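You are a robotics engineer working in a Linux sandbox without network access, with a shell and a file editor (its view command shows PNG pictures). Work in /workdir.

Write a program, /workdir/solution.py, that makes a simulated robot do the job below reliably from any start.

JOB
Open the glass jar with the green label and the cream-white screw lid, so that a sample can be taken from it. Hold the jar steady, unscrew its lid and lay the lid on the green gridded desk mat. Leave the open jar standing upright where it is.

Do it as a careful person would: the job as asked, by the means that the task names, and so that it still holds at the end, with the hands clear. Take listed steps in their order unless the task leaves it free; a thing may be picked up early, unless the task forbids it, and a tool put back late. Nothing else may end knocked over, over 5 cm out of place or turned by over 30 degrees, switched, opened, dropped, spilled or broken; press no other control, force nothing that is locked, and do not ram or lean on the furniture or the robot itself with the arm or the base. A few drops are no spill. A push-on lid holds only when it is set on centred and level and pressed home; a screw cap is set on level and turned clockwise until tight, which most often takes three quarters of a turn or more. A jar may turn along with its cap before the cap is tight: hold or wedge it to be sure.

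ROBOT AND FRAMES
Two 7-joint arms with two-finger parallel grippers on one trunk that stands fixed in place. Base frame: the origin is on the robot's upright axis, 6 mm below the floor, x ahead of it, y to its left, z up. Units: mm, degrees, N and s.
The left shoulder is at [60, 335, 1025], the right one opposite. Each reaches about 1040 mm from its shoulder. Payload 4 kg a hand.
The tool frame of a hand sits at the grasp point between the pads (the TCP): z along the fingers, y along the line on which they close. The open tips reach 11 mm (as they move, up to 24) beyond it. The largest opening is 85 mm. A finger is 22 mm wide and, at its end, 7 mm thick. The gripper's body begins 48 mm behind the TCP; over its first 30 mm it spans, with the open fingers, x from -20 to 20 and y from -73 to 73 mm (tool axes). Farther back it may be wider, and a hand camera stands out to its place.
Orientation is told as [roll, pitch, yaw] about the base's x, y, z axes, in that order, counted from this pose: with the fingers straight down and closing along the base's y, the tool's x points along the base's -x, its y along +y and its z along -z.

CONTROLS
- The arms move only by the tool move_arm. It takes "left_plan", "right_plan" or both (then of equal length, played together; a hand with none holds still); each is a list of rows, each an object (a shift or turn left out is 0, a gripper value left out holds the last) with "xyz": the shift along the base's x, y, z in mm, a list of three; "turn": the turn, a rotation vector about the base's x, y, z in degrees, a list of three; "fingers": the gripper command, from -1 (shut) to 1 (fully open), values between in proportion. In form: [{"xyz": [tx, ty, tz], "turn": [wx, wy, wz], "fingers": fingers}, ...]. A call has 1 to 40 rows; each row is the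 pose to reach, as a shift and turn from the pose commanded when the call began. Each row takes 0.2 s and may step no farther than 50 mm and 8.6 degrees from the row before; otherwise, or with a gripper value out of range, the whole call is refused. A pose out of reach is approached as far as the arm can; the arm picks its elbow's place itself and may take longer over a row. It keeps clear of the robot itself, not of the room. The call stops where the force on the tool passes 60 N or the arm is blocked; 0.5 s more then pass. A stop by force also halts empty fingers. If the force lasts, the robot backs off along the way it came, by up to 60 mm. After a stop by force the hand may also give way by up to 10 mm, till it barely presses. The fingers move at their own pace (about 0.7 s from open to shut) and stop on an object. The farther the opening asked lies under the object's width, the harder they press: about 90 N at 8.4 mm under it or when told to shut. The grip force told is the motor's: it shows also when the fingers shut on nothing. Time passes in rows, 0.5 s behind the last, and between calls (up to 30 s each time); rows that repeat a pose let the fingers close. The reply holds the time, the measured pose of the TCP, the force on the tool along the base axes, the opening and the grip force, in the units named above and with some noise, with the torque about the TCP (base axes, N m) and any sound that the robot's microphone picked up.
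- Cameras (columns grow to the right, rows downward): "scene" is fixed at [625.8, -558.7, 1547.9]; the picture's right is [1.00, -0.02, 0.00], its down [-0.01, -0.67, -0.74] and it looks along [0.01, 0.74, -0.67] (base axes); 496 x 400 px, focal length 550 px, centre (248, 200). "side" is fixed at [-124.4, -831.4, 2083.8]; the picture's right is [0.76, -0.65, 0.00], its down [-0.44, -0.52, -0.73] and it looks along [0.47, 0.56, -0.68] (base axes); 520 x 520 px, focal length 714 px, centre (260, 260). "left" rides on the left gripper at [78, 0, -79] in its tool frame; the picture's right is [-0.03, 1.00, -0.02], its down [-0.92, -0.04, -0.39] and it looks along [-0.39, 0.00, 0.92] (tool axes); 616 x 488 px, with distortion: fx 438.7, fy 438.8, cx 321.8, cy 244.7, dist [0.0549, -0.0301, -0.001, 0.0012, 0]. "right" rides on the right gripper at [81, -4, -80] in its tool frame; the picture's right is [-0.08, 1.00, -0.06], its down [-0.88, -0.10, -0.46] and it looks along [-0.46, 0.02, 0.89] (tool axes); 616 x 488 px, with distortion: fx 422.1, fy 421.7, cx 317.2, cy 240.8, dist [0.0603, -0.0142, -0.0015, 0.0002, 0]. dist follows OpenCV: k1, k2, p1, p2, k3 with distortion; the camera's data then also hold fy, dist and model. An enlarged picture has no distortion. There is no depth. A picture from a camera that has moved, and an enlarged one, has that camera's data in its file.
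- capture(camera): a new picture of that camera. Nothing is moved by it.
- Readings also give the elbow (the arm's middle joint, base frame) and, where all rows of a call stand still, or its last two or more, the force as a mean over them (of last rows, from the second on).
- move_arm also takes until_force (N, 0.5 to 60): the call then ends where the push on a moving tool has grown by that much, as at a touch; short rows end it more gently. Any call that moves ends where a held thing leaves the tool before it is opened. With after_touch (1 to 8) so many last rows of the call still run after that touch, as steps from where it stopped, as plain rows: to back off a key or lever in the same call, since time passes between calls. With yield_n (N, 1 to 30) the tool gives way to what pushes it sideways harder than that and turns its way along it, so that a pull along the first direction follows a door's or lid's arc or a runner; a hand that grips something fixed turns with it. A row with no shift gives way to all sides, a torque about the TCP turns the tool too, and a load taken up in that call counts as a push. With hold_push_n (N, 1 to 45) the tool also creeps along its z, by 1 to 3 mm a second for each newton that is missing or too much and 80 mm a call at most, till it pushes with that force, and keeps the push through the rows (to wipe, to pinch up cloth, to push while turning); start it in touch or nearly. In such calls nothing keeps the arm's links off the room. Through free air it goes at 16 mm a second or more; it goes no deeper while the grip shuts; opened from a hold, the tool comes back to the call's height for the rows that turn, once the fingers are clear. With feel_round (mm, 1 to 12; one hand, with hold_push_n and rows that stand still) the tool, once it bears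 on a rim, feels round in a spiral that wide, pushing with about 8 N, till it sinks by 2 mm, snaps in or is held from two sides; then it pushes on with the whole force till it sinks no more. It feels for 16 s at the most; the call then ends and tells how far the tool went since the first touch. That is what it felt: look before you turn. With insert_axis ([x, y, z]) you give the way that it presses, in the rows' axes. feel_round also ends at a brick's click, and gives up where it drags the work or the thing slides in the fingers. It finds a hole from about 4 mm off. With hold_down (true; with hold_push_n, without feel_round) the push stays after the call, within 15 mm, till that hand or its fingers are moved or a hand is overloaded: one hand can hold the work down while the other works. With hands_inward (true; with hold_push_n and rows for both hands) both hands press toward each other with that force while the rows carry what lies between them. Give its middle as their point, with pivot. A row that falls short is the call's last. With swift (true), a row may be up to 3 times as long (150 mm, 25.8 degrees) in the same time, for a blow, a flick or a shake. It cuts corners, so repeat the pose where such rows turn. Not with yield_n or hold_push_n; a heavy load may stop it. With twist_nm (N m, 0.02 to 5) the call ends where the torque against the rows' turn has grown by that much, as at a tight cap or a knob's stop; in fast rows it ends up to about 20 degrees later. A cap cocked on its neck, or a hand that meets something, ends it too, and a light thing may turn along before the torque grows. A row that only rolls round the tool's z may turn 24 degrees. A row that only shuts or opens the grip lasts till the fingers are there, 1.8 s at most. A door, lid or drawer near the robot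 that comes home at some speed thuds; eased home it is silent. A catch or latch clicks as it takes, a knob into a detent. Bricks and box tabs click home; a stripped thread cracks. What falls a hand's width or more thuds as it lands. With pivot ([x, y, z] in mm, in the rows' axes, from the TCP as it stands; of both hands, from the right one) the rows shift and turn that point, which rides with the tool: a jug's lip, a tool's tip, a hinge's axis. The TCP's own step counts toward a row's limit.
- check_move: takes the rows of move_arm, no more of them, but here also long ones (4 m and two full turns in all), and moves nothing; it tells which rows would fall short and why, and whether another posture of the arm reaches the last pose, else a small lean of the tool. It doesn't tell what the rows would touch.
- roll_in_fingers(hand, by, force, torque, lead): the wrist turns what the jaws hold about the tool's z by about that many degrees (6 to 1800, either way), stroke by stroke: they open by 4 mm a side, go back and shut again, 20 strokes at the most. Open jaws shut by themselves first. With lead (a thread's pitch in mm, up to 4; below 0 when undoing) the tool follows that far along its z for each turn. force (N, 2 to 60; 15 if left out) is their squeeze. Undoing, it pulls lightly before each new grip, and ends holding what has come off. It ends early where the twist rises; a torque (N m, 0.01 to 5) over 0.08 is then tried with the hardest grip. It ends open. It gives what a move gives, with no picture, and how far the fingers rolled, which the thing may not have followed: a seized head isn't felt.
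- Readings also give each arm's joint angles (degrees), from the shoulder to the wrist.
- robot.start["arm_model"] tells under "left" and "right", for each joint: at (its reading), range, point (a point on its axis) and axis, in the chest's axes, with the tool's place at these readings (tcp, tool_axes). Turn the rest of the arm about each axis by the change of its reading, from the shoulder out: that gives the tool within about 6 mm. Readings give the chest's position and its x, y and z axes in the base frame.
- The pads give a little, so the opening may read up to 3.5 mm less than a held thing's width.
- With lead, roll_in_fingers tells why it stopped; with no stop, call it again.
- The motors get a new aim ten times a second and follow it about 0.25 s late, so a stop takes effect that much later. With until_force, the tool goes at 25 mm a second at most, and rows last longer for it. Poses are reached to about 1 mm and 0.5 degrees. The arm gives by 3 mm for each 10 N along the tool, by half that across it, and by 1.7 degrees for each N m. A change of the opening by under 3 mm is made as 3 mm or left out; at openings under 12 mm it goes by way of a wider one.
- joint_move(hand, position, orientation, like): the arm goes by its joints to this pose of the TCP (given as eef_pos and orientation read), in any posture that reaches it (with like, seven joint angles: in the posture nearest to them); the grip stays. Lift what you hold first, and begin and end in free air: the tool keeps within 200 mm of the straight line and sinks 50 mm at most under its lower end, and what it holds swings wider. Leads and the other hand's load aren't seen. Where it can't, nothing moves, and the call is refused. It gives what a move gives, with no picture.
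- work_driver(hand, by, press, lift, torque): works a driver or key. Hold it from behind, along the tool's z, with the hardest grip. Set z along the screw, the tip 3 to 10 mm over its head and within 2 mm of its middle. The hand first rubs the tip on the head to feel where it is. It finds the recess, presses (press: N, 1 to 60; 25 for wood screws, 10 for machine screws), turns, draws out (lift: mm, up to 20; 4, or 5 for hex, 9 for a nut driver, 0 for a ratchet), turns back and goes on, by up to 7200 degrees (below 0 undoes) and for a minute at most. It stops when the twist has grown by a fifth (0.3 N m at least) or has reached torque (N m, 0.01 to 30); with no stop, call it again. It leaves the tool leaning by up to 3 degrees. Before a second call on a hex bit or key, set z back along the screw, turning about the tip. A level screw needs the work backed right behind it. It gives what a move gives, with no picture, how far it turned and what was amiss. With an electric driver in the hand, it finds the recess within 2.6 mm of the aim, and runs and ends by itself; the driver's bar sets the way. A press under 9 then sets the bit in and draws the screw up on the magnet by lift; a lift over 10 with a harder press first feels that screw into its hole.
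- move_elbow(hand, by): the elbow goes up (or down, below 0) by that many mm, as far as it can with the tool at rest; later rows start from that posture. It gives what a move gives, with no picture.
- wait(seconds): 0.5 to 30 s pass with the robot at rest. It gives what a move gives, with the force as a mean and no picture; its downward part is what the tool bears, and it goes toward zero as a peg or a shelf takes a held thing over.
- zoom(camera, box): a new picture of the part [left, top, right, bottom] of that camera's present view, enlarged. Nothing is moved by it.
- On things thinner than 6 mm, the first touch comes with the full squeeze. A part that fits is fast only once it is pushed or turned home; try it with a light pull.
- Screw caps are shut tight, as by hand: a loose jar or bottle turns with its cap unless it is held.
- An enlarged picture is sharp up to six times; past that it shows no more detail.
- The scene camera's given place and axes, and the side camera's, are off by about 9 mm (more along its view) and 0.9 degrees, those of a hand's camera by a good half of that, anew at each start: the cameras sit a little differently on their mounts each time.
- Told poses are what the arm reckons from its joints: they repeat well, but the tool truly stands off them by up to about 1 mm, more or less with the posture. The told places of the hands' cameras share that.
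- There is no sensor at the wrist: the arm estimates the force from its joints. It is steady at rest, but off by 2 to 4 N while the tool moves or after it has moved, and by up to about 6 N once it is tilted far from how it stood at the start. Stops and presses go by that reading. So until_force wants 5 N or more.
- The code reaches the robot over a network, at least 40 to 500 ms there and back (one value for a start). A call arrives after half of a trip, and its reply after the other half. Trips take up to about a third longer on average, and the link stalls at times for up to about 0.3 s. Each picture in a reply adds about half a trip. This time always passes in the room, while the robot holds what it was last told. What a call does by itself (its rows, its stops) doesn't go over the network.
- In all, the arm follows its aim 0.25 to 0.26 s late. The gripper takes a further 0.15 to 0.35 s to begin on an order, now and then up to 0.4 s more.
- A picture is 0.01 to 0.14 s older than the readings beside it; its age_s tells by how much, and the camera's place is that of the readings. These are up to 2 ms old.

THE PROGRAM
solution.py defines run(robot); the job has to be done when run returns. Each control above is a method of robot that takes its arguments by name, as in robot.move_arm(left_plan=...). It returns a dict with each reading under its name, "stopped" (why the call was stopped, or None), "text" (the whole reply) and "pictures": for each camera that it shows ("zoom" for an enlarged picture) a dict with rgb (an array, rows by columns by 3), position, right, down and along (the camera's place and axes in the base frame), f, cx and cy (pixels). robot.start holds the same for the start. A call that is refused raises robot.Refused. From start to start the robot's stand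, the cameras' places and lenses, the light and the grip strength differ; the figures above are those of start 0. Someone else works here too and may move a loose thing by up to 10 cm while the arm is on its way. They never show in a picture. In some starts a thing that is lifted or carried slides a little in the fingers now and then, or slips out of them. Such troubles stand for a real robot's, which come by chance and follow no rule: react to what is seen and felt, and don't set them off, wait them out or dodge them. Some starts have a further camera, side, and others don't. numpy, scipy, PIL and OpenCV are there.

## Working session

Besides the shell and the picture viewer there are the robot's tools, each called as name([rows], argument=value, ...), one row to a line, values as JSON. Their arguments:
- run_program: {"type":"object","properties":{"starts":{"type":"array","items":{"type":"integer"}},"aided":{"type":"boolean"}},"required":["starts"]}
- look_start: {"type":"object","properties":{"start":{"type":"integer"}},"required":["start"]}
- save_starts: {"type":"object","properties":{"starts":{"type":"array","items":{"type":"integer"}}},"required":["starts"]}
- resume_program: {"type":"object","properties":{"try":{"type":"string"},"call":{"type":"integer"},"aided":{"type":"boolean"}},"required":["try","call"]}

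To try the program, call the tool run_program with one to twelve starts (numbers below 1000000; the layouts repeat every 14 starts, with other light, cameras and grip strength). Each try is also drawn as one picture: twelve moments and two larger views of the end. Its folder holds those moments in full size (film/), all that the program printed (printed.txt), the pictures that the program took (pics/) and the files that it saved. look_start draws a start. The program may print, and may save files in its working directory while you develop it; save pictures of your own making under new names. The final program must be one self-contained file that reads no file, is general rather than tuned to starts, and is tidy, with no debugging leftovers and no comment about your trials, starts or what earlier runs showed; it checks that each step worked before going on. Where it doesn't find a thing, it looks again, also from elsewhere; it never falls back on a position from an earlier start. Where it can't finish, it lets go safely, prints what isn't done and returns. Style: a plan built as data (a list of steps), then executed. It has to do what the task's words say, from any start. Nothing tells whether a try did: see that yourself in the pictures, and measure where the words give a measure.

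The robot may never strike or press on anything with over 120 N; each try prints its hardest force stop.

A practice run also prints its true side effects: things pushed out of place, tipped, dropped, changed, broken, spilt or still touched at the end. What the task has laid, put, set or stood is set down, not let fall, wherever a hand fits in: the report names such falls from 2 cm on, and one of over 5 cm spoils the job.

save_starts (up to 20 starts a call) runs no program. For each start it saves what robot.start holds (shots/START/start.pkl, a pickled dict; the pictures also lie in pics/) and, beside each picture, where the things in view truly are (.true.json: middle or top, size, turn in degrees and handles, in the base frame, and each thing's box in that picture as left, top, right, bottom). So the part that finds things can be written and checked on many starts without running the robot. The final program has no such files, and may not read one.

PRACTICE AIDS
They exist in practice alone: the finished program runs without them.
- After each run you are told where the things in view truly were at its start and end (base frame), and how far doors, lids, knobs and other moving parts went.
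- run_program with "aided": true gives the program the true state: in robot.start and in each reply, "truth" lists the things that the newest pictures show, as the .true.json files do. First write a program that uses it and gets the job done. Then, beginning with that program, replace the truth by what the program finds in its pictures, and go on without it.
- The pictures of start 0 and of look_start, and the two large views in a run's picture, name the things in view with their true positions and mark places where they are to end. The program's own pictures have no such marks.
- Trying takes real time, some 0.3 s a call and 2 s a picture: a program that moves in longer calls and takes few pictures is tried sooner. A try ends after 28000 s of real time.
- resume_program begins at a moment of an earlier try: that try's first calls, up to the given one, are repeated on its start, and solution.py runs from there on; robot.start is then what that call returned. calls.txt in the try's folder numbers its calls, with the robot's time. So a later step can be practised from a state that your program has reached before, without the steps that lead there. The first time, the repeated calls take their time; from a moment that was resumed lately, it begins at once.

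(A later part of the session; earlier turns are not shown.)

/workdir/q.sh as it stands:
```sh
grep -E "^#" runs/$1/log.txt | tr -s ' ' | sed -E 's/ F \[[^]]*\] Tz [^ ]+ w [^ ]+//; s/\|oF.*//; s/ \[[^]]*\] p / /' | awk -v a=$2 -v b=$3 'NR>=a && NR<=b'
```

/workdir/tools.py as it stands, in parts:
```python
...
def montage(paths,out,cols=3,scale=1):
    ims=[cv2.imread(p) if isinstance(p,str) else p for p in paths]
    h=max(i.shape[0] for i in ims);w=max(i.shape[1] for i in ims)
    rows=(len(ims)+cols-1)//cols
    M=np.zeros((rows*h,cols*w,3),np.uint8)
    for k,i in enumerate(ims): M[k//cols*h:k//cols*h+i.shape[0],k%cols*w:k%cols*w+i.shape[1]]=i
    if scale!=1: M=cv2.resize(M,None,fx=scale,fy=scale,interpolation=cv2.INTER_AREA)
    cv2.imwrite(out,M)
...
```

```bash
cd /workdir && cat > lg.sh <<'EOF'
# lines of a run's log between call numbers a and b
awk -v a=$2 -v b=$3 '/^#/{n=substr($1,2)+0} n>=a && n<=b' runs/$1/log.txt | grep -v "^mounts" | tr -s ' ' | sed -E 's/ q \[[^|]*\|oF/ oF/; s/\(array.*//; s/_outline \[[^]]*\]//; s/stopped in row/row/; s/; the comm.*//' | cut -c1-200
EOF
sh lg.sh 013_start106 108 150
```

```text
#108 165.7 l n3 [0. 0. 6.] p [875. 27.7 887. ] F [-0.8 -3. -8.9] Tz 0.31 w 67.3 oF [ 2.5 2. -0.2] ow 77.7 
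#109 167.0 l n3 [ 0. 0. -6.] p [875.8 26.7 886.8] F [-3.2 -2.6 -0.4] Tz 0.31 w 67.3 oF [ 4.2 1.6 -0.6] ow 77.7 
 lid_gives False
#110 170.0 l n1 grip 78 p [875.9 26.7 886.2] F [-0.2 -1.7 1. ] Tz 0.21 w 78.4 oF [2.6 1.1 0.8] ow 77.7 
#111 172.0 l n3 [0.3 0.5 0. ] p [876.3 27.6 886. ] F [-0.5 -2.5 0.2] Tz 0.32 w 78.4 oF [1.9 0.7 0.6] ow 77.7 
#112 173.6 l n3 [0.3 0.5 0. ] p [876.7 28.1 887. ] F [ 0.1 -1. 0.5] Tz 0.13 w 78.4 oF [1.9 0.8 0.6] ow 77.7 
#113 174.9 l n3 [0.3 0.5 0. ] p [876.7 28.4 886.8] F [-0.6 -0.9 0.4] Tz 0.2 w 78.4 oF [1.6 0.7 0.6] ow 77.7 
#114 177.0 l n1 grip 0 p [876.2 28.5 886.7] F [-1.7 -0.7 0.2] Tz 0.18 w 68.1 oF [1.8 1.3 0.3] ow 77.7 
#115 180.0 l n7 [-0.9 -1.4 0.5] p [875.7 27.2 887.1] F [-0.9 -4.2 0.3] Tz 0.45 w 68.1 oF [1.8 2. 0.7] ow 77.7 
#116 181.3 l n3 [0. 0. 6.] p [876.1 28.2 893.8] F [-0.3 -4. -1.4] Tz 0.42 w 68.1 oF [0.8 2.1 0.3] ow 77.7 
#117 182.7 l n3 [ 0. 0. -6.] p [875.6 27.2 886.8] F [-4.2 -2.8 1.8] Tz 0.31 w 68.1 oF [ 4.8 2.1 -1.6] ow 77.3 
 lid_gives True
#118 184.0 l n1 grip 78 p [876.5 27.5 886.7] F [-0.8 -1.8 0.6] Tz 0.27 w 78.4 oF [ 1.9 2.6 -1.5] ow 77.3 
#119 185.4 l n3 [0.3 0.5 0. ] p [876.2 27.1 887.6] F [-0.6 -2.3 0.1] Tz 0.4 w 78.4 oF [ 0.5 2.3 -1.7] ow 77.3 
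#120 187.5 l n3 [0.3 0.5 0. ] p [876.2 27.9 886.2] F [-0.8 -1.7 -0.2] Tz 0.34 w 78.4 oF [ 0.8 2.8 -1.9] ow 77.3 
#121 188.9 l n3 [0.3 0.5 0. ] p [877. 28.2 887.3] F [ 0.5 -1.4 0.2] Tz 0.09 w 78.4 oF [ 0.2 2.4 -1.9] ow 77.3 
#122 ELBOW left [876.9, 27.9, 887.1] q [ 6 68 -2 64 66 -43 -43] e [ 450. 293. 1180.] 
 FIT#124 lid [878.9 27.1 886.3] [67.3 15.4] moved [ 0.3 0.7 -0.9] q 0.85 err [-1.1 0.1 0.3] [68.0, 68.0, 16.0] -134.0 0
 HEAD (56, 28) -34 -29
#125 194.6 l n9 [-0.3 -0. 7.1] p [876.2 28.1 893.3] F [ 0.3 -1.4 -0.3] Tz 0.16 w 78.4 oF [ 0.6 2.6 -2.2] ow 77.3 
#126 195.6 l n1 [0.1 0.6 0.8] p [876.3 28.9 894.6] F [-0.1 -1.9 -0.1] Tz 0.14 w 78.4 oF [ 0.5 2.3 -2. ] ow 77.3 
#127 197.8 l n1 grip 0 p [876.2 28. 895.4] F [-3.1 -2.4 -0.3] Tz 0.11 w 67.3 oF [ 2.3 2.5 -1.2] ow 77.3 
#128 201.2 l n13 [ 0. 0. 24.] p [876.7 28.7 919.3] F [-0.4 -1.4 -0.5] Tz 0.07 w 67.3 oF [1.6 1.8 0.1] ow 77.3 
 SPOT [807.5 98.9 755.8] heading -39 desk -45.3 share [100.] 
#129 205.2 l n7 [-71.2 72.1 0. ] p [832.7 72.7 918.4] F [ 0.2 -1.8 0. ] Tz 0.02 w 9.6 oF [ 1.4 1.5 -0.3] ow 77.3 {'stopped': 'row 5 (left hand): the held thing left the tool
 FAILURE the left hand could not get to its place
#130 207.1 l n1 grip 78 p [832.6 72.8 918.4] F [-0.1 -1.9 0.2] Tz 0.05 w 78.4 oF [ 0.1 1.6 -1.1] ow 77.3 
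#131 208.3 l n2 [ 0. 0. 15.9] p [832.2 72.8 934.2] F [ 0.5 -2.4 0.5] Tz 0.08 w 78.4 oF [-0.1 1.7 -2.1] ow 77.3 
#132 209.4 r n1 grip 85 p [875.5 17.6 834.8] F [ 1. 1.5 -3.4] Tz 0.24 w 85.1 oF [ 0.3 -2.6 0.4] ow 78.4 
#133 213.0 r n13 [ -61.1 -115.5 109.6] p [814.9 -97.5 944.3] F [ 1.1 1.3 -3.3] Tz 0.22 w 85.1 oF [ 0.6 -2.5 0.3] ow 78.4 
#134 214.1 l n2 [-42.4 1.8 35. ] p [790.1 74.9 969.8] F [ 0.5 -1.7 0.6] Tz 0.1 w 78.4 oF [ 1.4 1.5 -3.4] ow 85.1 
#135 216.0 l n2 [-42.4 1.8 35. ] p [ 748.6 77.4 1004. ] F [ 0.7 -1.6 -0.5] Tz 0.13 w 78.4 oF [ 1. 1.6 -3.6] ow 85.1 
#136 217.2 r n2 [-11. 4.5 14.4] p [803.7 -94. 958.5] F [ 0.6 0.5 -3.7] Tz 0.17 w 85.1 oF [ 0.2 -1.7 0. ] ow 78.4 
#137 ELBOW right [803.6, -93.4, 959.3] q [ -6 56 -10 74 -88 49 125] e [ 407. -375. 1258.] 
#138 219.5 r n2 [-11. 4.5 14.4] p [793. -88.3 974. ] F [-0.5 -0.1 -1.8] Tz 0.05 w 85.1 oF [-0.4 -1.5 0.4] ow 78.4 
#139 220.8 r n2 [-11. 4.5 14.4] p [781.4 -84.5 987.5] F [-1.3 1.7 -0.3] Tz -0.08 w 85.1 oF [ 0. -1.6 0.4] ow 78.4 
 SEARCH [810.9 295.1 775.2] 1.68
 FIT#141 lid [823.2 298.6 782.4] [67.3 15.4] moved [12.3 3.5 7.2] q 0.24 err [ -56.8 271.6 -103.6] [68.0, 68.0, 16.0] -134.0 0
 SEARCH [958.9 159.1 884.3] 1.67
 FIT#141 lid [970. 155.4 892.5] [67.3 15.4] moved [11.1 -3.7 8.1] q 0.32 err [ 90. 128.4 6.5] [68.0, 68.0, 16.0] -134.0 0
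 SEARCH [970.9 -32.9 775.2] 1.51
 FIT#141 lid [967.9 -31.8 787.2] [67.3 15.4] moved [-3. 1.1 12. ] q 0.35 err [ 87.9 -58.8 -98.8] [68.0, 68.0, 16.0] -134.0 0
 SEARCH [830.9 255.1 775.2] 1.30
 FIT#141 lid [825.3 264.7 766.3] [67.3 15.4] moved [-5.6 9.6 -8.9] q 0.33 err [ -54.7 237.7 -119.7] [68.0, 68.0, 16.0] -134.0 0
 SEARCH [918.9 187.1 884.3] 1.26
 FIT#141 lid [931. 196.9 891.1] [67.3 15.4] moved [12.1 9.8 6.8] q 0.35 err [ 51. 169.9 5.1] [68.0, 68.0, 16.0] -134.0 0
 SEARCH [794.9 175.1 884.3] 1.11
 FIT#141 lid [788.6 168.7 885.6] [67.3 15.4] moved [-6.2 -6.5 1.3] q 0.33 err [-91.4 141.7 -0.4] [68.0, 68.0, 16.0] -134.0 0
 SEARCH [1094.9 227.1 765.2] 1.05
 FIT#141 lid [1103.8 245.7 772.9] [67.3 15.4] moved [ 8.9 18.6 7.7] q 0.16 err [ 223.8 218.7 -113.1] [68.0, 68.0, 16.0] -134.0 0
 SEARCH [922.9 -80.9 884.3] 1.00
 FIT#141 lid [918.6 -81.7 878.5] [67.3 15.4] moved [-4.3 -0.8 -5.8] q 0.25 err [ 38.6 -108.7 -7.5] [68.0, 68.0, 16.0] -134.0 0
#142 224.2 l n2 [ -4.1 -17.8 0. ] p [ 745.1 59.4 1004.9] F [-0.4 -2.7 -0.3] Tz 0.23 w 78.4 oF [-1.1 1.6 -0.4] ow 85.1 
#143 225.3 l n2 [ -4.1 -17.8 0. ] p [ 740.7 41.5 1004.7] F [ 0.2 -0.9 -0.2] Tz -0.02 w 78.4 oF [-1.2 1.7 -0.3] ow 85.1 
#144 227.2 r n2 [ 16. -10.7 0. ] p [797.6 -94.3 987.7] F [0.6 0.8 0.3] Tz 0.13 w 85.1 oF [-0.6 -0.9 -0.5] ow 78.4 
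#145 228.5 r n2 [ 16. -10.7 0. ] p [ 813.7 -105.3 987.6] F [-0.5 1. -0.9] Tz -0.01 w 85.1 oF [-1.1 -1.3 -0.5] ow 78.4 
 SEARCH [982.9 -44.9 765.2] 1.84
 FIT#147 lid [1002.7 -41.8 751.2] [67.3 15.4] moved [ 19.9 3.1 -14.1] q 0.34 err [ 122.7 -68.8 -134.8] [68.0, 68.0, 16.0] -134.0 0
 SEARCH [926.9 179.1 884.3] 1.70
 FIT#147 lid [932. 195.7 891.1] [67.3 15.4] moved [ 5.2 16.6 6.7] q 0.35 err [ 52. 168.7 5.1] [68.0, 68.0, 16.0] -134.0 0
 SEARCH [810.9 275.1 775.2] 1.64
 FIT#147 lid [824.5 262.7 783.2] [67.3 15.4] moved [ 13.6 -12.4 8. ] q 0.35 err [ -55.5 235.7 -102.8] [68.0, 68.0, 16.0] -134.0 0
 SEARCH [794.9 171.1 884.3] 1.25
 FIT#147 lid [799.7 172.1 878.9] [67.3 15.4] moved [ 4.8 1. -5.5] q 0.29 err [-80.3 145.1 -7.1] [68.0, 68.0, 16.0] -134.0 0
 SEARCH [1026.9 259.1 775.2] 1.13
 FIT#147 lid [1032.8 279.7 788. ] [67.3 15.4] moved [ 5.9 20.6 12.8] q 0.16 err [152.8 252.7 -98. ] [68.0, 68.0, 16.0] -134.0 0
 SEARCH [934.9 -88.9 884.3] 1.00
 FIT#147 lid [927.9 -88. 880.1] [67.3 15.4] moved [-7. 0.9 -4.3] q 0.26 err [ 47.9 -115. -5.9] [68.0, 68.0, 16.0] -134.0 0
 SEARCH [686.9 139.1 765.2] 0.95
 FIT#147 lid [672.6 143.6 765.3] [67.3 15.4] moved [-14.3 4.5 0. ] q 0.39 err [-207.4 116.6 -120.7] [68.0, 68.0, 16.0] -134.0 0
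 SEARCH [1146.9 43.1 884.3] 0.92
 FIT#147 lid [1156.3 71.7 877.6] [67.3 15.4] moved [ 9.4 28.6 -6.7] q 0.37 err [276.3 44.7 -8.4] [68.0, 68.0, 16.0] -134.0 0
#148 232.0 l n2 [ 0.6 -18.3 0. ] p [ 740.5 26.3 1004.4] F [-0.6 -0.6 -0.5] Tz 0.03 w 78.4 oF [-0.6 1.3 -0.9] ow 85.1 {'left hand out of reach, approached as far as the arm can': 'row 2 (row 2: joint 7
 FAILURE the left hand could not get to its place
#149 233.3 l n2 [ 3.7 25. -0. ] p [ 744.2 51.8 1004.6] F [-1. -1.9 0.5] Tz 0.28 w 78.4 oF [-1. 1. -1.3] ow 85.1 
#150 234.5 l n2 [ 3.7 25. -0. ] p [ 748.7 76.3 1004.5] F [-0.5 -2.4 -0.5] Tz 0.25 w 78.4 oF [-0.7 0.9 -1.4] ow 85.1 
```

View /workdir/runs/013_start106/film.png

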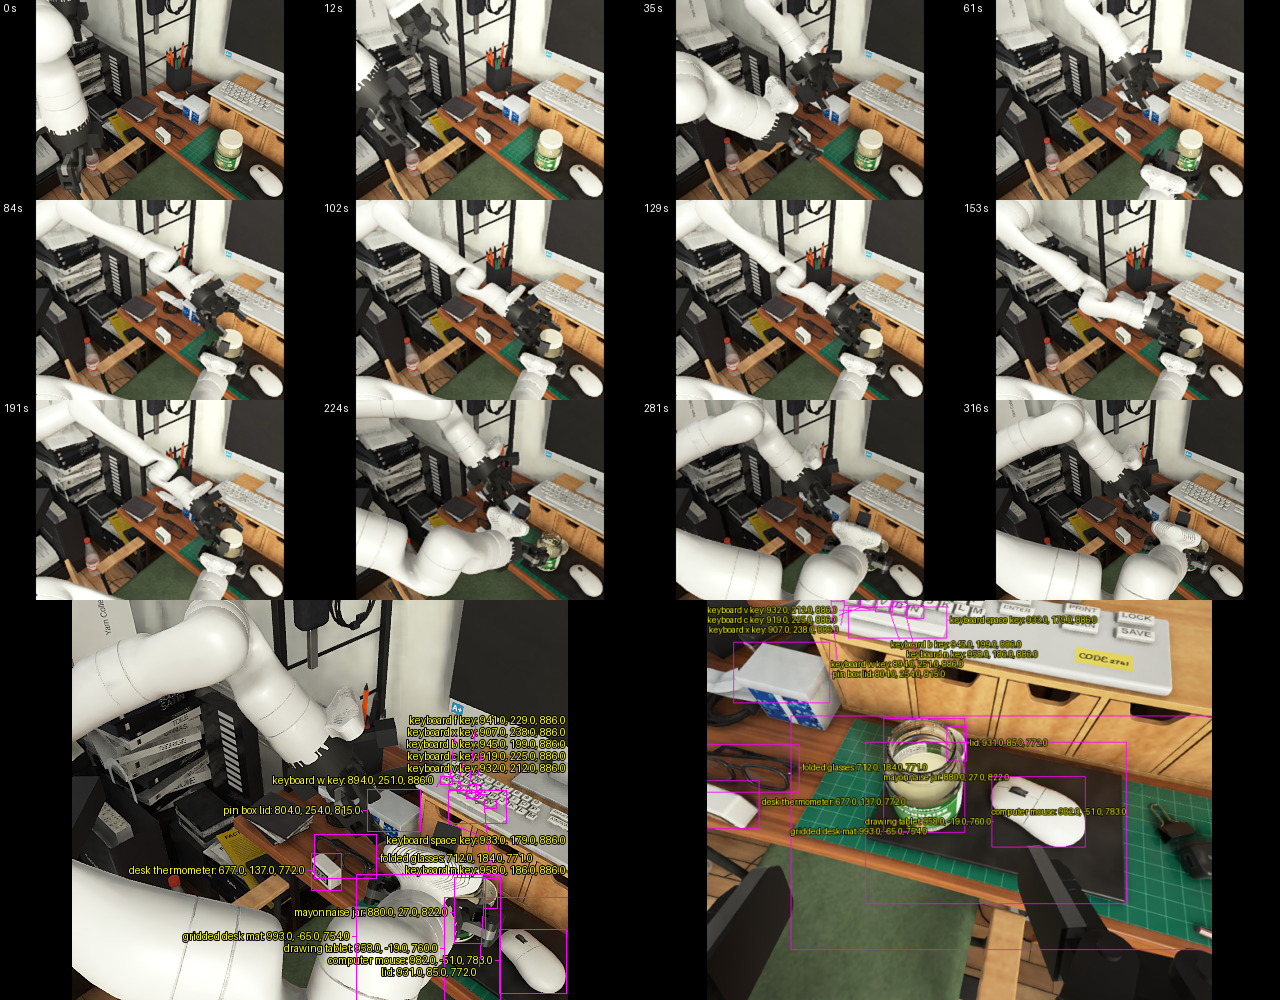

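```bash
cd /workdir && ls runs/013_start106/pics | grep png | sed -n 20,32p; cat src/c_find.py; cat dbg.py; grep -n "def " tools.py
```

```text
044_right.png
053_left.png
054_right.png
058_left.png
059_right.png
073_left.png
074_right.png
149_left.png
150_right.png
169_left.png
170_right.png
176_left.png
177_right.png

# ---------------------------------------------------------------- finding the jar and its lid

USUAL_LID_RADIUS, USUAL_LID_HEIGHT, USUAL_JAR_HEIGHT = 35.0, 17.0, 130.0  # first guesses, measured later


@dataclass
class Cylinder:
    """An upright cylinder, placed by the middle of its top."""
    x: float
    y: float
    z: float
    radius: float
    height: float

    @property
    def top(self):
        return np.array([self.x, self.y, self.z])

    def rim(self, headings, down, inset):
        """Points `inset` inside the wall, the share `down` of the way from top to foot."""
        return self.top + (self.radius - inset) * level(headings) - np.multiply.outer(down * self.height, UP)


def lid_likeness(view, tops, radius):
    """How much each place looks like the middle of a free-standing white disc."""
    inside = [view.sample(view.white, tops + 0.65 * radius * way) for way in level(np.arange(0, 360, 60))]
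    around = [view.sample(view.white, tops + 1.6 * radius * way) for way in level(np.arange(0, 360, 45))]
    return np.mean(inside, 0) ** 3 * (1 - np.mean(around, 0))


def jar_likeness(view, tops, radius):
    """How much each place looks like a white lid over a green label."""
    facing = bearing(view.told_position - tops)
    label = [view.sample(view.label_green, tops + 1.15 * radius * level(facing + side) - depth * radius * UP)
             for side in (-50, -25, 0, 25, 50) for depth in (1.9, 2.3, 2.7)]
    return lid_likeness(view, tops, radius) * ramp(np.mean(label, 0), 0, 0.45)


def search(views, places, likeness, radius, slack):
    """Places on a grid that the views favour, best first, with their votes (at most 1 a view).

    Each view may be off by `slack` cells.
    """
    votes = 0
    for view in views:
        score = np.zeros(places.shape[:-1])
        bright = view.sample(view.white, places) > 0.5
        score[bright] = likeness(view, places[bright], radius)
        votes = votes + 0.75 * np.sqrt(ndimage.maximum_filter(score, 2 * slack + 1)) + 0.25 * score
    while True:
        best = places[np.unravel_index(votes.argmax(), votes.shape)]
        yield best, votes.max()
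        votes[np.linalg.norm(places - best, axis=-1) < 1.3 * radius] = 0


def lid_outline(lid, eye):
    """A lid's silhouette with its rounded edges, as counter-clockwise runs of rim points."""
    facing, half = facing_arc(lid, eye)
    runs = [(facing + np.arange(half, 360 - half, 6), 0.06, 0.6), (facing + np.arange(-half, half, 6), 0.96, 0.2)]
    return [run for run in runs if len(run[0]) > 2]


def body_outline(body, eye):
    """The flanks and the rounded foot of a jar, as counter-clockwise runs of rim points."""
    facing, half = facing_arc(body, eye)
    flank = np.linspace(0.4, 0.85, 16)
    return [(facing - half, flank, -0.6), (facing + half, flank[::-1], -0.6),
            (facing + np.linspace(-50, 50, 16), 0.97, 1.2)]


def facing_arc(cylinder, eye):
    """Middle and half width of the side of a cylinder that is seen from `eye`."""
    toward = eye - cylinder.top
    return bearing(toward), np.degrees(np.arccos(cylinder.radius / max(np.hypot(*toward[:2]), cylinder.radius)))


def edge_profiles(view, shape, outline, free, offsets):
    """Edge strength across each outline point, and how the point moves with each free parameter."""
    eye, axes = view.pose()

    def trace(cylinder):
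        return [view.project(cylinder.rim(*run)) for run in outline(shape, eye)]

    pixels = np.vstack(trace(shape))
    outward = np.vstack([np.gradient(run, axis=0) for run in trace(shape)])[:, ::-1] * [-1, 1]
    outward /= np.linalg.norm(outward, axis=1, keepdims=True) + 1e-9
    scale = view.focal[0] / max((shape.top - eye) @ axes[:, 2], 50)
    across = pixels[:, None] + outward[:, None] * offsets[:, None] * scale
    shown = ((across > 0) & (across < np.array(view.rgb.shape[1::-1]) - 1)).all((1, 2))
    blur = 0.8 / scale / (offsets[1] - offsets[0])
    brightness = lookup(view.colour.min(0) if outline is lid_outline else view.colour.mean(0), across)
    fall = -2.5 * blur * ndimage.gaussian_filter1d(brightness, blur, order=1, mode="nearest")
    local_peak = ndimage.maximum_filter1d(fall, int(8 * blur) | 1)
    strength = np.maximum(fall / (np.maximum(local_peak, 0) + 0.03), 0) ** 2
    nudged = [np.vstack(trace(replace(shape, **{name: getattr(shape, name) + 1}))) for name in free]
    motion = np.stack([((n - pixels) * outward).sum(1) / scale for n in nudged], 1)
    return strength[shown], motion[shown]


def fit_outline(views, shape, outline, **free):
    """Fits the named parameters, each within the given leeway, to light-on-dark edges.

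    Returns the fitted shape and the share of its outline that lies on an edge.
    """
    random = np.random.default_rng(0)
    leeway, step, support = np.array(list(free.values()), float), 0.2, 0.0
    for narrowing in (1, 0.6, 0.35, 0.2, 0.1, 0.05):
        span = 1.5 * leeway.max() * narrowing + 3
        offsets = np.arange(-span, span, step)
        strength, motion = map(np.vstack, zip(*[edge_profiles(v, shape, outline, free, offsets) for v in views]))
        if len(strength) < 15:
            continue
        eased = ndimage.maximum_filter1d(strength, int(0.2 * leeway.max() * narrowing / step) | 1)
        changes = random.uniform(-1, 1, (6000, len(free))) * leeway * narrowing
        changes[0] = 0
        columns = np.clip((changes @ motion.T + span) / step + 0.5, 0, len(offsets) - 1).astype(int)
        rows = np.arange(len(strength))
        best = eased[rows, columns].sum(1).argmax()
        shape = replace(shape, **{name: getattr(shape, name) + change for name, change in zip(free, changes[best])})
        support = np.mean(ndimage.maximum_filter1d(strength, 11)[rows, columns[best]] > 0.35)
    return shape, support


def measure_lid(views, near):
    """Place and size of the lid whose top is roughly at `near`, and the support for them."""
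    fits = []
    for rise in 0, 15, 30:
        rough = Cylinder(*near + rise * UP, USUAL_LID_RADIUS, USUAL_LID_HEIGHT)
        lid, _ = fit_outline(views, rough, lid_outline, x=20, y=20, z=22, radius=4)
        fits.append(fit_outline(views, lid, lid_outline, x=5, y=5, z=7, radius=3, height=3))
    return max(fits, key=lambda fit: fit[1])

from final import *
import pickle,tools,time,sys,glob
np.set_printoptions(suppress=True,precision=1,linewidth=200)
def views(run):
    D=pickle.load(open(f'runs/{run}/d.pkl','rb'));M=D['mounts']
    return [View(v,M[v['arm']],v['tool']) for v in D['views']],D['truth'],M
def g(m): return np.repeat((np.clip(m,0,1)*255).astype(np.uint8)[...,None],3,2)
def bgr(v): return v.rgb[...,::-1].copy()
def draw(v,c,outline=None,im=None,col=(0,0,255)):
    im=bgr(v) if im is None else im
    for q in v.project(np.vstack([c.rim(*r) for r in (outline or lid_outline)(c,v.pose()[0])])): cv2.circle(im,(int(q[0]*16),int(q[1]*16)),20,col,-1,cv2.LINE_AA,4)
    return im
2:def load(s): return pickle.load(open(f'shots/{s}/start.pkl','rb'))
3:def loadpic(path):
7:def K(p): return np.array([[p['f'],0,p['cx']],[0,p.get('fy',p['f']),p['cy']],[0,0,1.]])
8:def Rm(p): return np.array([p['right'],p['down'],p['along']],float)
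9:def ray(p,uv):
12:def tri(*obs):
18:def onz(p,uv,z):
20:def montage(paths,out,cols=3,scale=1):
29:def truth(s):
34:def proj(p,X):
```

```bash
cd /workdir && python -c "
import tools
tools.montage(['runs/013_start106/pics/%s.png'%n for n in ('169_left','170_right','176_left','177_right')],'m1.png',cols=2)"; sed -n 145,160p runs/013_start106/calls.txt; grep -n "out of reach" runs/013_start106/log.txt | head -2 | tr -s ' ' | cut -c1-420
```

```text
145 228.5 s move_arm
146 228.8 s capture
147 229.2 s capture
148 232.0 s move_arm
149 233.3 s move_arm
150 234.5 s move_arm
151 235.6 s move_arm
152 236.8 s move_arm
153 237.1 s capture
154 237.4 s capture
155 240.2 s move_arm
156 241.4 s move_arm
157 242.5 s move_arm
158 243.8 s move_arm
159 244.1 s capture
160 244.4 s capture
176:#148 232.0 l n2 [ 0.6 -18.3 0. ] p [ 740.5 26.3 1004.4] F [-0.6 -0.6 -0.5] Tz 0.03 w 78.4 q [ 61 64 90 64 110 -67 -175] e [ 255 1 1201] |oF [-0.6 1.3 -0.9] ow 85.1 {'left hand out of reach, approached as far as the arm can': 'row 2 (row 2: joint 7 at its end (1 is at the shoulder); short by 3.0 mm and 1.0 degrees)'}
219:#162 248.3 l n2 [ 0.6 -18.3 0. ] p [ 740.2 23.6 1004.5] F [ 0.4 -0.7 -0.6] Tz 0.03 w 78.4 q [ 61 71 104 63 98 -75 -175] e [ 266 -13 1155] |oF [ 0.7 2. -1. ] ow 85.1 {'left hand out of reach, approached as far as the arm can': 'row 1 (row 1: joint 7 at its end (1 is at the shoulder); short by 9.0 mm and 4.0 degrees)'}
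```

View /workdir/m1.png

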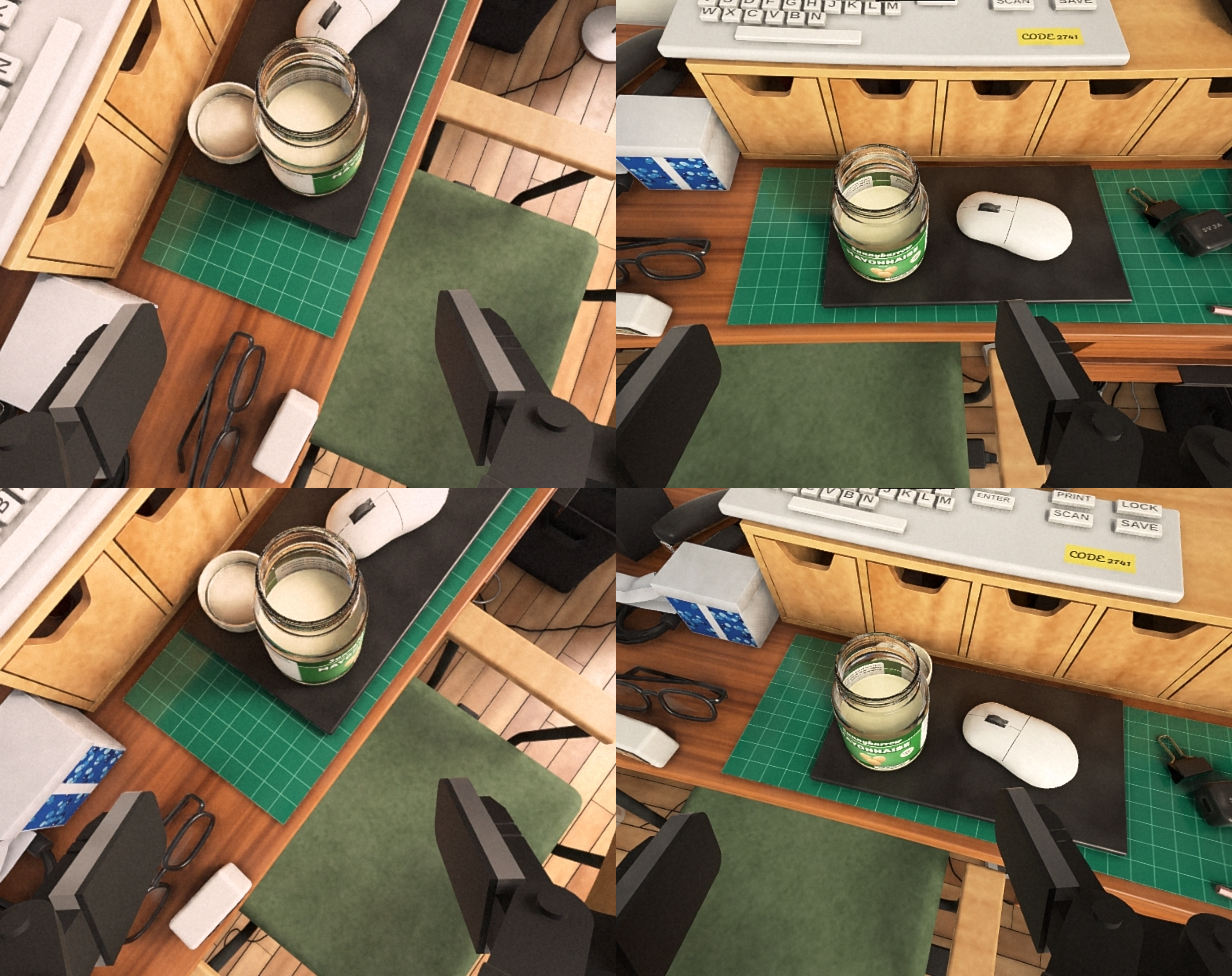

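```bash
cd /workdir && cat src/b_view.py; sh lg.sh 013_start113 46 75 | grep -v "^ FIT#3" | cut -c1-150 | head -30
```

```text
# ---------------------------------------------------------------- pictures

class View:
    """A picture and the geometry of its camera.

    `mount` corrects a hand camera's place on its bracket (shift and turn in
    tool axes); it is shared by all views of that camera.
    """

    def __init__(self, picture, mount=np.zeros(6), tool=np.eye(3)):
        self.rgb, self.mount, self.tool = np.ascontiguousarray(picture["rgb"], np.uint8), mount, tool
        self.told_position = np.array(picture["position"], float)
        self.told_axes = np.array([picture[k] for k in ("right", "down", "along")], float).T
        self.focal = np.array([picture["f"], picture.get("fy", picture["f"])])
        self.centre = np.array([picture["cx"], picture["cy"]]) - 0.5
        self.distortion = np.array(picture.get("dist", np.zeros(5)), float)

    def pose(self):
        turn = Rotation.from_rotvec(self.tool @ self.mount[3:], degrees=True).as_matrix()
        return self.told_position + self.tool @ self.mount[:3], turn @ self.told_axes

    def project(self, points):
        """Pixels of points in the base frame."""
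        position, axes = self.pose()
        local = (points - position) @ axes
        depth = np.maximum(local[..., 2], 1)
        x, y = np.clip(local[..., 0] / depth, -1.2, 1.2), np.clip(local[..., 1] / depth, -1.2, 1.2)
        k1, k2, p1, p2, k3 = self.distortion
        r2 = x * x + y * y
        gain = 1 + r2 * (k1 + r2 * (k2 + r2 * k3)) + 2 * (p1 * y + p2 * x)
        return np.stack([x * gain + p2 * r2, y * gain + p1 * r2], -1) * self.focal + self.centre

    def sample(self, image, points):
        """Values of a one-channel image at points in the base frame, 0 outside the picture."""
        return lookup(image, self.project(points))

    @cached_property
    def colour(self):
        """Red, green and blue planes, scaled so that the picture's whites are 1."""
        rgb = self.rgb.astype(np.float32) + 1
        palest = rgb[rgb.min(-1) >= np.percentile(rgb.min(-1), 97)]
        white = np.median(palest, 0)
        tint = np.clip(white / white.mean(), 0.88, 1.12)
        return np.moveaxis(rgb / tint / max(white.mean(), 140), -1, 0)

    @cached_property
    def white(self):
        low, high = self.colour.min(0), self.colour.max(0)
        return ramp(low, 0.45, 0.7) * ramp(low / high, 0.68, 0.82)

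    @cached_property
    def label_green(self):
        r, g, b = self.colour
        return ramp((g - np.maximum(r, b)) / (g + 0.05), 0.2, 0.33)

    @cached_property
    def mat_green(self):
        r, g, b = self.colour
        return ramp((g - r) / (g + 0.1), 0.15, 0.3) * ramp((b - r) / (abs(g - r) + 0.02), 0.25, 0.45) * (g > b)

    @cached_property
    def wood(self):
        r, g, b = self.colour
        return ramp((r - g) / (r + 0.15), 0.08, 0.16) * ramp((r - b) / (r + 0.15), 0.14, 0.24)

    @cached_property
    def mat_lines(self):
        fine, coarse = (ndimage.gaussian_filter(self.colour.mean(0), blur) for blur in (0.8, 2.5))
        return (fine - coarse) * (ndimage.gaussian_filter(self.mat_green, 3) > 0.7)

    @cached_property
    def features(self):
        """Rays (camera axes) and descriptors of distinctive spots."""
        sift = cv2.SIFT_create(1500, contrastThreshold=0.02, enable_precise_upscale=True)
        spots, described = sift.detectAndCompute(cv2.cvtColor(self.rgb, cv2.COLOR_RGB2GRAY), None)
        if len(spots) < 2:
            return np.empty((0, 3)), None
        flat = (np.array([s.pt for s in spots]) - self.centre) / self.focal
        flat = cv2.undistortPoints(flat[:, None], np.eye(3), self.distortion)[:, 0]
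        return np.c_[flat, np.ones(len(flat))], np.sqrt(described / described.sum(1, keepdims=True))


def lookup(image, pixels):
    return ndimage.map_coordinates(image, [pixels[..., 1], pixels[..., 0]], order=1, output=np.float32)


def ray_miss(a, b, rays_a, rays_b):
    """By how many pixels matched rays of two views fail to meet."""
    (from_a, axes_a), (from_b, axes_b) = a.pose(), b.pose()
    line_a = np.cross(from_b - from_a, rays_b @ axes_b.T) @ axes_a
    line_b = np.cross(from_b - from_a, rays_a @ axes_a.T) @ axes_b
    return a.focal[0] * (rays_a * line_a).sum(1) / np.linalg.norm(np.c_[line_a[:, :2], line_b[:, :2]], axis=1)


def calibrate(views, mounts):
    """Adjusts `mounts` in place so that the views agree on the spots they share."""
    pairs = []
    for a, b in itertools.combinations(views, 2):
        (rays_a, described_a), (rays_b, described_b) = a.features, b.features
        if not len(rays_a) or not len(rays_b) or np.linalg.norm(a.told_position - b.told_position) < 30:
            continue
        matches = [m for m, second in cv2.BFMatcher().knnMatch(described_a, described_b, k=2)
                   if m.distance < 0.8 * second.distance]
        rays_a, rays_b = rays_a[[m.queryIdx for m in matches]], rays_b[[m.trainIdx for m in matches]]
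        moved = np.linalg.norm(rays_a - rays_b, axis=1) > 0.01  # the fingers ride with the camera
        good = moved & (abs(ray_miss(a, b, rays_a, rays_b)) < 20)
        if good.sum() >= 8:
            pairs.append((a, b, rays_a[good], rays_b[good]))
    spread = np.tile([4, 4, 4, 0.4, 0.4, 0.4], len(mounts))

    def residuals(guess, tolerance):
        mounts.flat = guess
        misses = [ray_miss(*pair) / tolerance for pair in pairs]
        return np.concatenate([guess / spread] + [np.sign(m) * np.sqrt(np.log1p(m * m) * min(1, 40 / len(m)))
                                                  for m in misses])

    for tolerance in (6, 3, 1.5, 0.7):
        mounts.flat = least_squares(residuals, mounts.flatten(), x_scale=spread, args=(tolerance,)).x

#46 ELBOW right [705.3, -130.3, 904.1] q [-13 60 -8 91 -95 65 151] e [ 411. -418. 1239.] 
#47 63.5 r n4 [ 30.6 63. -65. ] p [735.9 -66.6 839.1] F [-0.1 -1.2 0.8] Tz -0.05 w 85.1 oF [-0.7 0.3 -1. ] ow 85.1 
#48 ELBOW right [736.3, -66.8, 839.2] q [ -7 69 -10 82 -100 60 154] e [ 450. -383. 1175.] 
 FIT#50 lid [766.6 -4.1 849.7] [62.5 15.4] moved [-0.3 0.1 0. ] q 0.98 err [-0.4 -0.1 -0.3] [63.0, 62.0, 15.0] -52.0 0
#51 67.7 r n2 [ 12.8 27.1 -35. ] p [748.4 -39.4 803.8] F [ 2.2 -1. -0.9] Tz 0.06 w 85.1 oF [-0.8 0.5 -1. ] ow 85.1 
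#52 68.5 r n1 [ 0.8 -0.6 0.2] p [749.7 -40.9 804. ] F [ 0.5 -0.4 -1. ] Tz -0.2 w 85.1 oF [-0.8 0.4 -0.9] ow 85.1 
#53 70.8 r n8 [13.1 27. 0. ] p [762.5 -12.5 803.7] F [ 2.2 -1.7 -1.3] Tz 0.31 w 85.1 oF [-0.8 0.4 -1. ] ow 85.1 
#54 72.2 r n1 grip 64 p [762.6 -14.1 804.6] F [ 0.9 -0.9 0. ] Tz 0.09 w 73.1 oF [-0.8 0.4 -1.1] ow 85.1 
 HEAD (15, 12) -54 -23
#55 73.4 l n2 [ 19.2 -10.3 -7.6] p [663.4 46.7 961.6] F [-1. -0.3 0.7] Tz 0.27 w 85.1 oF [ 0.7 -1.5 -0.8] ow 73.1 
#56 74.5 l n2 [ 19.2 -10.3 -7.6] p [681.9 36. 954.8] F [ 0. 0.2 -0.3] Tz 0.14 w 85.1 oF [ 0.5 -1.5 -1.2] ow 73.1 
#57 75.7 l n2 [ 19.2 -10.3 -7.6] p [701. 25.3 946.8] F [ 1.8 -0.7 -0.3] Tz 0.31 w 85.1 oF [ 1. -2.1 -1.2] ow 73.1 
#58 76.8 l n2 [ 19.2 -10.3 -7.6] p [720.2 15.1 940.8] F [ 1.6 -0.9 -0.9] Tz 0.05 w 85.1 oF [ 1. -0.5 -0.4] ow 73.1 
#59 78.0 l n2 [ 14.8 -5.6 -14.9] p [734.8 9.4 924.8] F [ 0. -1. -0.4] Tz 0.26 w 85.1 oF [ 1.4 -0.7 -0.7] ow 73.1 
#60 79.1 l n2 [ 14.8 -5.6 -14.9] p [749.9 3.1 909.6] F [ 0.8 -2.2 1.7] Tz 0.47 w 85.1 oF [ 1.3 -0.7 -1. ] ow 73.1 
#61 80.1 l n2 [ 14.8 -5.6 -14.9] p [765.3 -1.2 894.7] F [ 0.4 -2.9 0.7] Tz 0.59 w 85.1 oF [ 1.6 -0.3 -1. ] ow 73.1 
 FIT#63 lid [767.3 -3.8 849.3] [62.5 15.4] moved [ 0.7 0.3 -0.4] q 1.00 err [ 0.3 0.2 -0.7] [63.0, 62.0, 15.0] -52.0 0
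#64 82.1 l n1 grip 74 p [765.3 -1.3 894.9] F [ 0.2 -2.8 0.5] Tz 0.58 w 73.1 oF [ 1.6 -0.5 -1. ] ow 73.1 
#65 84.8 l n3 [ 0.7 0.3 -45.4] p [765.5 -1.3 849.4] F [ 1.2 -1.4 -0.2] Tz 0.42 w 73.1 oF [ 1.6 -1.2 -1.7] ow 73.1 
#66 86.7 l n1 grip 0 p [765.5 -1.7 849.9] F [-1.2 -1.8 0.7] Tz 0.39 w 62.1 oF [ 3.2 -0.5 -1.6] ow 73.1 
#67 88.8 l n7 [-1. -1.3 0.4] p [763.7 -2.1 850.3] F [-2. -1.7 2.1] Tz 0.3 w 61.6 oF [ 3.3 -0.1 -0.3] ow 73.1 
#68 90.0 l n3 [0. 0. 6.] p [764. -2.4 851.7] F [-1.1 -2.1 -9. ] Tz 0.37 w 61.6 oF [2.6 0.1 2.4] ow 73.1 
#69 91.5 l n3 [ 0. 0. -6.] p [764.5 -3.5 850.5] F [-0.2 -2.5 -4.8] Tz 0.37 w 61.6 oF [ 3.4 -2.3 2.4] ow 73.1 
 lid_gives False
#70 93.2 l n1 grip 74 p [764.4 -3.5 850.9] F [ 1.2 -1.2 0.4] Tz 0.42 w 74.1 oF [-0.3 0.4 3.1] ow 73.1 
#71 94.5 l n3 [0.3 0.4 0. ] p [764. -2.8 849.8] F [ 0.6 -1.1 -0.4] Tz 0.31 w 74.3 oF [-0.6 -0.4 2.5] ow 73.1 
#72 95.7 l n3 [0.3 0.4 0. ] p [764.8 -2.2 849.9] F [ 0.5 -1.5 0.7] Tz 0.29 w 74.3 oF [-0.3 0.4 1.5] ow 73.1 
#73 97.0 l n3 [0.3 0.4 0. ] p [765.6 -1.1 849.4] F [ 0.5 -0.8 0.9] Tz 0.13 w 74.3 oF [0.1 1.9 1.3] ow 73.1 
#74 99.0 l n1 grip 0 p [765.4 -1.4 849.5] F [-0.4 -2. 0.1] Tz 0.18 w 62.3 oF [ 1.2 1.6 -0.3] ow 73.1 
#75 101.0 l n7 [-1. -1.3 0.4] p [764.5 -2.7 850.2] F [-0.3 -2. -0.2] Tz 0.42 w 62.3 oF [ 3.4 0.5 -1.9] ow 73.1 
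```

```bash
cd /workdir; sh lg.sh 013_start113 66 200 | grep -E "grip 0|0\. 0\. 6\.|FIT|r n1" | cut -c1-150 | head -34
```

```text
#66 86.7 l n1 grip 0 p [765.5 -1.7 849.9] F [-1.2 -1.8 0.7] Tz 0.39 w 62.1 oF [ 3.2 -0.5 -1.6] ow 73.1 
#68 90.0 l n3 [0. 0. 6.] p [764. -2.4 851.7] F [-1.1 -2.1 -9. ] Tz 0.37 w 61.6 oF [2.6 0.1 2.4] ow 73.1 
#74 99.0 l n1 grip 0 p [765.4 -1.4 849.5] F [-0.4 -2. 0.1] Tz 0.18 w 62.3 oF [ 1.2 1.6 -0.3] ow 73.1 
#76 102.3 l n3 [0. 0. 6.] p [764.6 -2.8 852.3] F [ 1.4 -0.9 -10.5] Tz 0.22 w 62.3 oF [ 0.3 -0.2 2.7] ow 73.1 
#83 111.9 l n1 grip 0 p [765.1 -1.4 851.2] F [-0.2 -0.3 -0.7] Tz 0.32 w 62.8 oF [ 2.3 -0.6 1.8] ow 73.1 
#85 115.2 l n3 [0. 0. 6.] p [764.3 -2. 853.5] F [ 1.6 -2.2 -10. ] Tz 0.09 w 62.8 oF [0.7 2.3 3.4] ow 73.1 
#92 125.0 l n1 grip 0 p [765. -1.3 851.7] F [ 1.8 -0.3 -2.4] Tz 0.16 w 62.3 oF [ 0.9 -0.3 -0.1] ow 73.1 
#94 129.1 l n3 [0. 0. 6.] p [764. -3. 852.6] F [ 0.5 -1.3 -7.9] Tz 0.46 w 62.3 oF [-0.8 -1.8 0.5] ow 73.1 
#101 139.0 l n1 grip 0 p [765.2 -1.1 851.1] F [-0.3 -1.5 1.5] Tz 0.27 w 62.1 oF [1.5 0.2 1.4] ow 73.1 
#103 142.4 l n3 [0. 0. 6.] p [764.3 -2.2 853.7] F [-1.5 -1.4 -9. ] Tz 0.23 w 62.1 oF [ 0.3 -1.6 2.7] ow 73.1 
#110 152.4 l n1 grip 0 p [765.1 -1.4 851.8] F [ 0.7 -0.5 0.1] Tz 0.26 w 62.1 oF [-0.4 -0.1 1.6] ow 73.1 
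#112 155.8 l n3 [0. 0. 6.] p [764.4 -2.5 854.4] F [ 1.2 -0.9 -9.7] Tz 0.2 w 62.1 oF [ 1.3 -0.5 2.7] ow 73.1 
#118 164.9 l n1 grip 0 p [765.2 -1.4 852.4] F [ 0.7 -1. 0.7] Tz 0.32 w 62.3 oF [ 1.2 -2.4 1.1] ow 73.1 
#120 168.3 l n3 [0. 0. 6.] p [764.7 -3.2 854.8] F [ 1.7 -0.2 -9.8] Tz -0.01 w 62.3 oF [-1.6 -2.5 2.8] ow 73.1 
#126 177.2 l n1 grip 0 p [765.3 -1.6 853. ] F [ 1. -0.3 0. ] Tz 0.2 w 62.8 oF [ 1.4 -1.1 1. ] ow 73.1 
#128 180.5 l n3 [0. 0. 6.] p [764.6 -3.1 855.2] F [ 1.8 -1. -9.9] Tz 0.16 w 62.8 oF [-1.2 -0.5 5. ] ow 73.1 
#135 190.2 l n1 grip 0 p [765.8 -1.6 853.5] F [-1.5 -1.7 0.4] Tz 0.23 w 62.1 oF [ 3.6 -0.6 -0.4] ow 73.1 
#137 193.6 l n3 [0. 0. 6.] p [764.7 -2.2 859.9] F [ 1.3 -1. -0.9] Tz 0.21 w 62.1 oF [ 2.7 -0.7 0.7] ow 73.1 
 FIT#144 lid [767.5 -2.9 852.2] [62.5 15.4] moved [ 0.2 0.9 -1. ] q 0.90 err [-0.5 0.1 -0.8] [63.0, 62.0, 15.0] -131.0 0
#146 205.6 l n1 grip 0 p [765.3 -1.1 862.6] F [ 1. -1.7 1.2] Tz 0.19 w 62.8 oF [ 1.2 -0.3 3.1] ow 73.1 
#155 218.2 l n1 grip 0 p [765.7 -1.7 853.5] F [ 1. -0.9 0.5] Tz 0.37 w 62.1 oF [ 2.1 -0.6 -5. ] ow 73.1 
#157 222.1 l n3 [0. 0. 6.] p [762.3 -2.4 856.1] F [ 1. 2.7 -0.9] Tz -0.26 w 62.1 oF [ 7.6 1.3 -4.6] ow 72.5 
#163 231.4 l n1 grip 0 p [763.7 -3.5 853.2] F [-2.7 -1.8 0.8] Tz 0.05 w 62.8 oF [ 4.2 -0.1 -1.2] ow 72.5 
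#165 234.9 l n3 [0. 0. 6.] p [761.6 -4.6 857.5] F [-1.6 -2.4 -2. ] Tz 0.29 w 62.8 oF [ 3.9 2.7 -1.5] ow 72.5 
 FIT#172 lid [765.6 -7. 852.6] [62.5 15.4] moved [-1.9 -4.2 -0.5] q 0.92 err [-0.4 -0. -1.4] [63.0, 62.0, 15.0] -67.0 1
#175 248.3 l n1 grip 0 p [763.5 -4.5 862.2] F [ 0.5 -0.2 0. ] Tz 0.01 w 62.3 oF [ 0.6 -0.7 -2. ] ow 72.5 
#179 260.1 r n1 grip 85 p [762.5 -12.8 805.1] F [-0.4 -1.9 -0.8] Tz 0.01 w 85.1 oF [ 0.9 1. -0.2] ow 62.3 
#180 263.4 r n13 [ -57.9 -120. 105.7] p [ 704.1 -133.6 910.9] F [0.8 0.4 0.5] Tz -0.13 w 85.1 oF [ 0.9 0.8 -0.3] ow 62.3 
 FIT#183 lid [693.6 75.8 771.6] [62.5 15.4] moved [ 1.4 -1. -0.2] q 0.92 err [-0.4 0.8 -2.4] [63.0, 62.0, 15.0] -60.0 1
 FIT#194 lid [692.1 77.4 742.3] [62.5 15.4] moved [6.5 8.4 6.4] q 0.99 err [ 0.1 0.4 -0.7] [63.0, 62.0, 15.0] -60.0 0
#196 283.8 r n1 [0. 0. 0.] p [ 670.8 -120.1 954.5] F [ 2. -1.4 -1.5] Tz 0.14 w 85.1 oF [-0.1 -0.3 0.1] ow 74.1 
 FIT#198 body [765. -8. 849.7] [ 74.5 114.3] moved [-0.5 -1. 0. ] q 0.99 err [0. 1. 2.7] [74.0, 74.0, 111.0] -36.0 0
```

```bash
cd /workdir && sh lg.sh 013_start113 145 166 | grep -v "0.3 0.4 0" | cut -c1-190; sh q.sh 013_start113 1 300 | grep -E "^#14[4-8] "; grep -l "0\. *0\. *24\.\].*stopped" runs/0*/log.txt
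```

```text
#145 203.7 l n10 [-0.3 0.5 8.1] p [765. -1.1 861.2] F [-0.1 0.4 0.4] Tz 0.15 w 73.6 oF [ 0.5 -1.8 0.7] ow 73.1 
#146 205.6 l n1 grip 0 p [765.3 -1.1 862.6] F [ 1. -1.7 1.2] Tz 0.19 w 62.8 oF [ 1.2 -0.3 3.1] ow 73.1 
#147 207.4 l n13 [ 0. 0. 24.] p [768.1 -1. 871.6] F [-1.3 0.2 7.9] Tz 0.09 w 62.8 oF [ 0.6 -3.3 -0.6] ow 73.1 {'stopped': "row 5 (left hand): the force on the tool changed by as much as was 
#148 208.8 l n4 [ -2.9 0.1 -10.1] p [766.9 -0.7 871.7] F [ 0.5 0.5 14.9] Tz 0.04 w 62.8 oF [ 0. -0.6 -2.4] ow 73.1 
#149 210.1 l n1 grip 74 p [763.1 -0.5 853.7] F [ 0. -0.8 -0.2] Tz 0.23 w 73.6 oF [ 1.5 -0.6 -5. ] ow 73.1 
#150 211.4 l n2 [ 0.1 -0.1 -2. ] p [763.6 0. 850.9] F [ 0.5 -0.8 1.1] Tz 0.3 w 73.6 oF [ 1.4 0.7 -5.2] ow 73.1 
#151 213.0 l n2 [ 0.1 -0.1 -2. ] p [763.2 -0.1 849.5] F [-0.6 -0.4 -0.3] Tz 0.27 w 73.6 oF [ 1.3 0.6 -4.9] ow 73.1 
#152 214.2 l n2 [ 0.1 -0.1 -2. ] p [763.5 -0.7 847.2] F [ 2. -0.9 0.3] Tz 0.35 w 73.6 oF [ 1.2 0.5 -5.1] ow 73.1 
#153 215.3 l n2 [ 0.1 -0.1 -2. ] p [763. -0.8 845.3] F [ 1.1 -2.3 0.6] Tz 0.3 w 73.6 oF [ 1.9 0.1 -5.2] ow 73.1 
#154 216.2 l n1 [ 2.5 -0.6 8.1] p [765.5 -2. 853.6] F [ 1.3 -1.7 0.1] Tz 0.4 w 73.6 oF [ 1.8 0.3 -5. ] ow 73.1 
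#155 218.2 l n1 grip 0 p [765.7 -1.7 853.5] F [ 1. -0.9 0.5] Tz 0.37 w 62.1 oF [ 2.1 -0.6 -5. ] ow 73.1 
#156 220.8 l n7 [-0.8 -0.3 -0.5] p [759.4 -2.7 854.3] F [-8.1 -5.3 2.6] Tz -3.18 w 62.1 oF [ 9.5 2.6 -3.8] ow 72.5 
#157 222.1 l n3 [0. 0. 6.] p [762.3 -2.4 856.1] F [ 1. 2.7 -0.9] Tz -0.26 w 62.1 oF [ 7.6 1.3 -4.6] ow 72.5 
#158 223.3 l n3 [ 0. 0. -6.] p [763.2 -5.3 854.7] F [-2.4 -3.3 3. ] Tz 0.35 w 62.1 oF [ 3.9 3.7 -5. ] ow 72.5 
 lid_gives False
#159 225.4 l n1 grip 74 p [762.7 -6.2 854.4] F [ 1.4 -0.9 0.6] Tz 0.31 w 74.3 oF [-1.5 0.2 -0.2] ow 72.5 
#163 231.4 l n1 grip 0 p [763.7 -3.5 853.2] F [-2.7 -1.8 0.8] Tz 0.05 w 62.8 oF [ 4.2 -0.1 -1.2] ow 72.5 
#164 233.6 l n7 [-1. -1.3 0.4] p [761.5 -5.2 853.6] F [-1.8 -1.7 1.5] Tz 0.28 w 62.8 oF [ 3.8 2.5 -1.9] ow 72.5 
#165 234.9 l n3 [0. 0. 6.] p [761.6 -4.6 857.5] F [-1.6 -2.4 -2. ] Tz 0.29 w 62.8 oF [ 3.9 2.7 -1.5] ow 72.5 
#166 236.2 l n3 [ 0. 0. -6.] p [761.7 -5.2 853.8] F [-4.3 -3.1 1.2] Tz 0.46 w 62.8 oF [ 4.9 1.2 -2.3] ow 72.5 
 lid_gives True
#145 203.7 l n10 [765. -1.1 861.2] q [ 39 60 42 61 118 -50 -128] e [ 350 107 1233] 
#146 205.6 l n1 grip 0 p [765.3 -1.1 862.6] q [ 39 60 42 61 118 -50 -128] e [ 350 107 1233] 
#147 207.4 l n13 [768.1 -1. 871.6] q [ 38 59 42 60 118 -51 -128] e [ 350 109 1235] 
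#148 208.8 l n4 [766.9 -0.7 871.7] q [ 38 59 42 60 118 -51 -128] e [ 350 110 1236] 
runs/010_start43/log.txt
runs/013_start110/log.txt
runs/013_start113/log.txt
```

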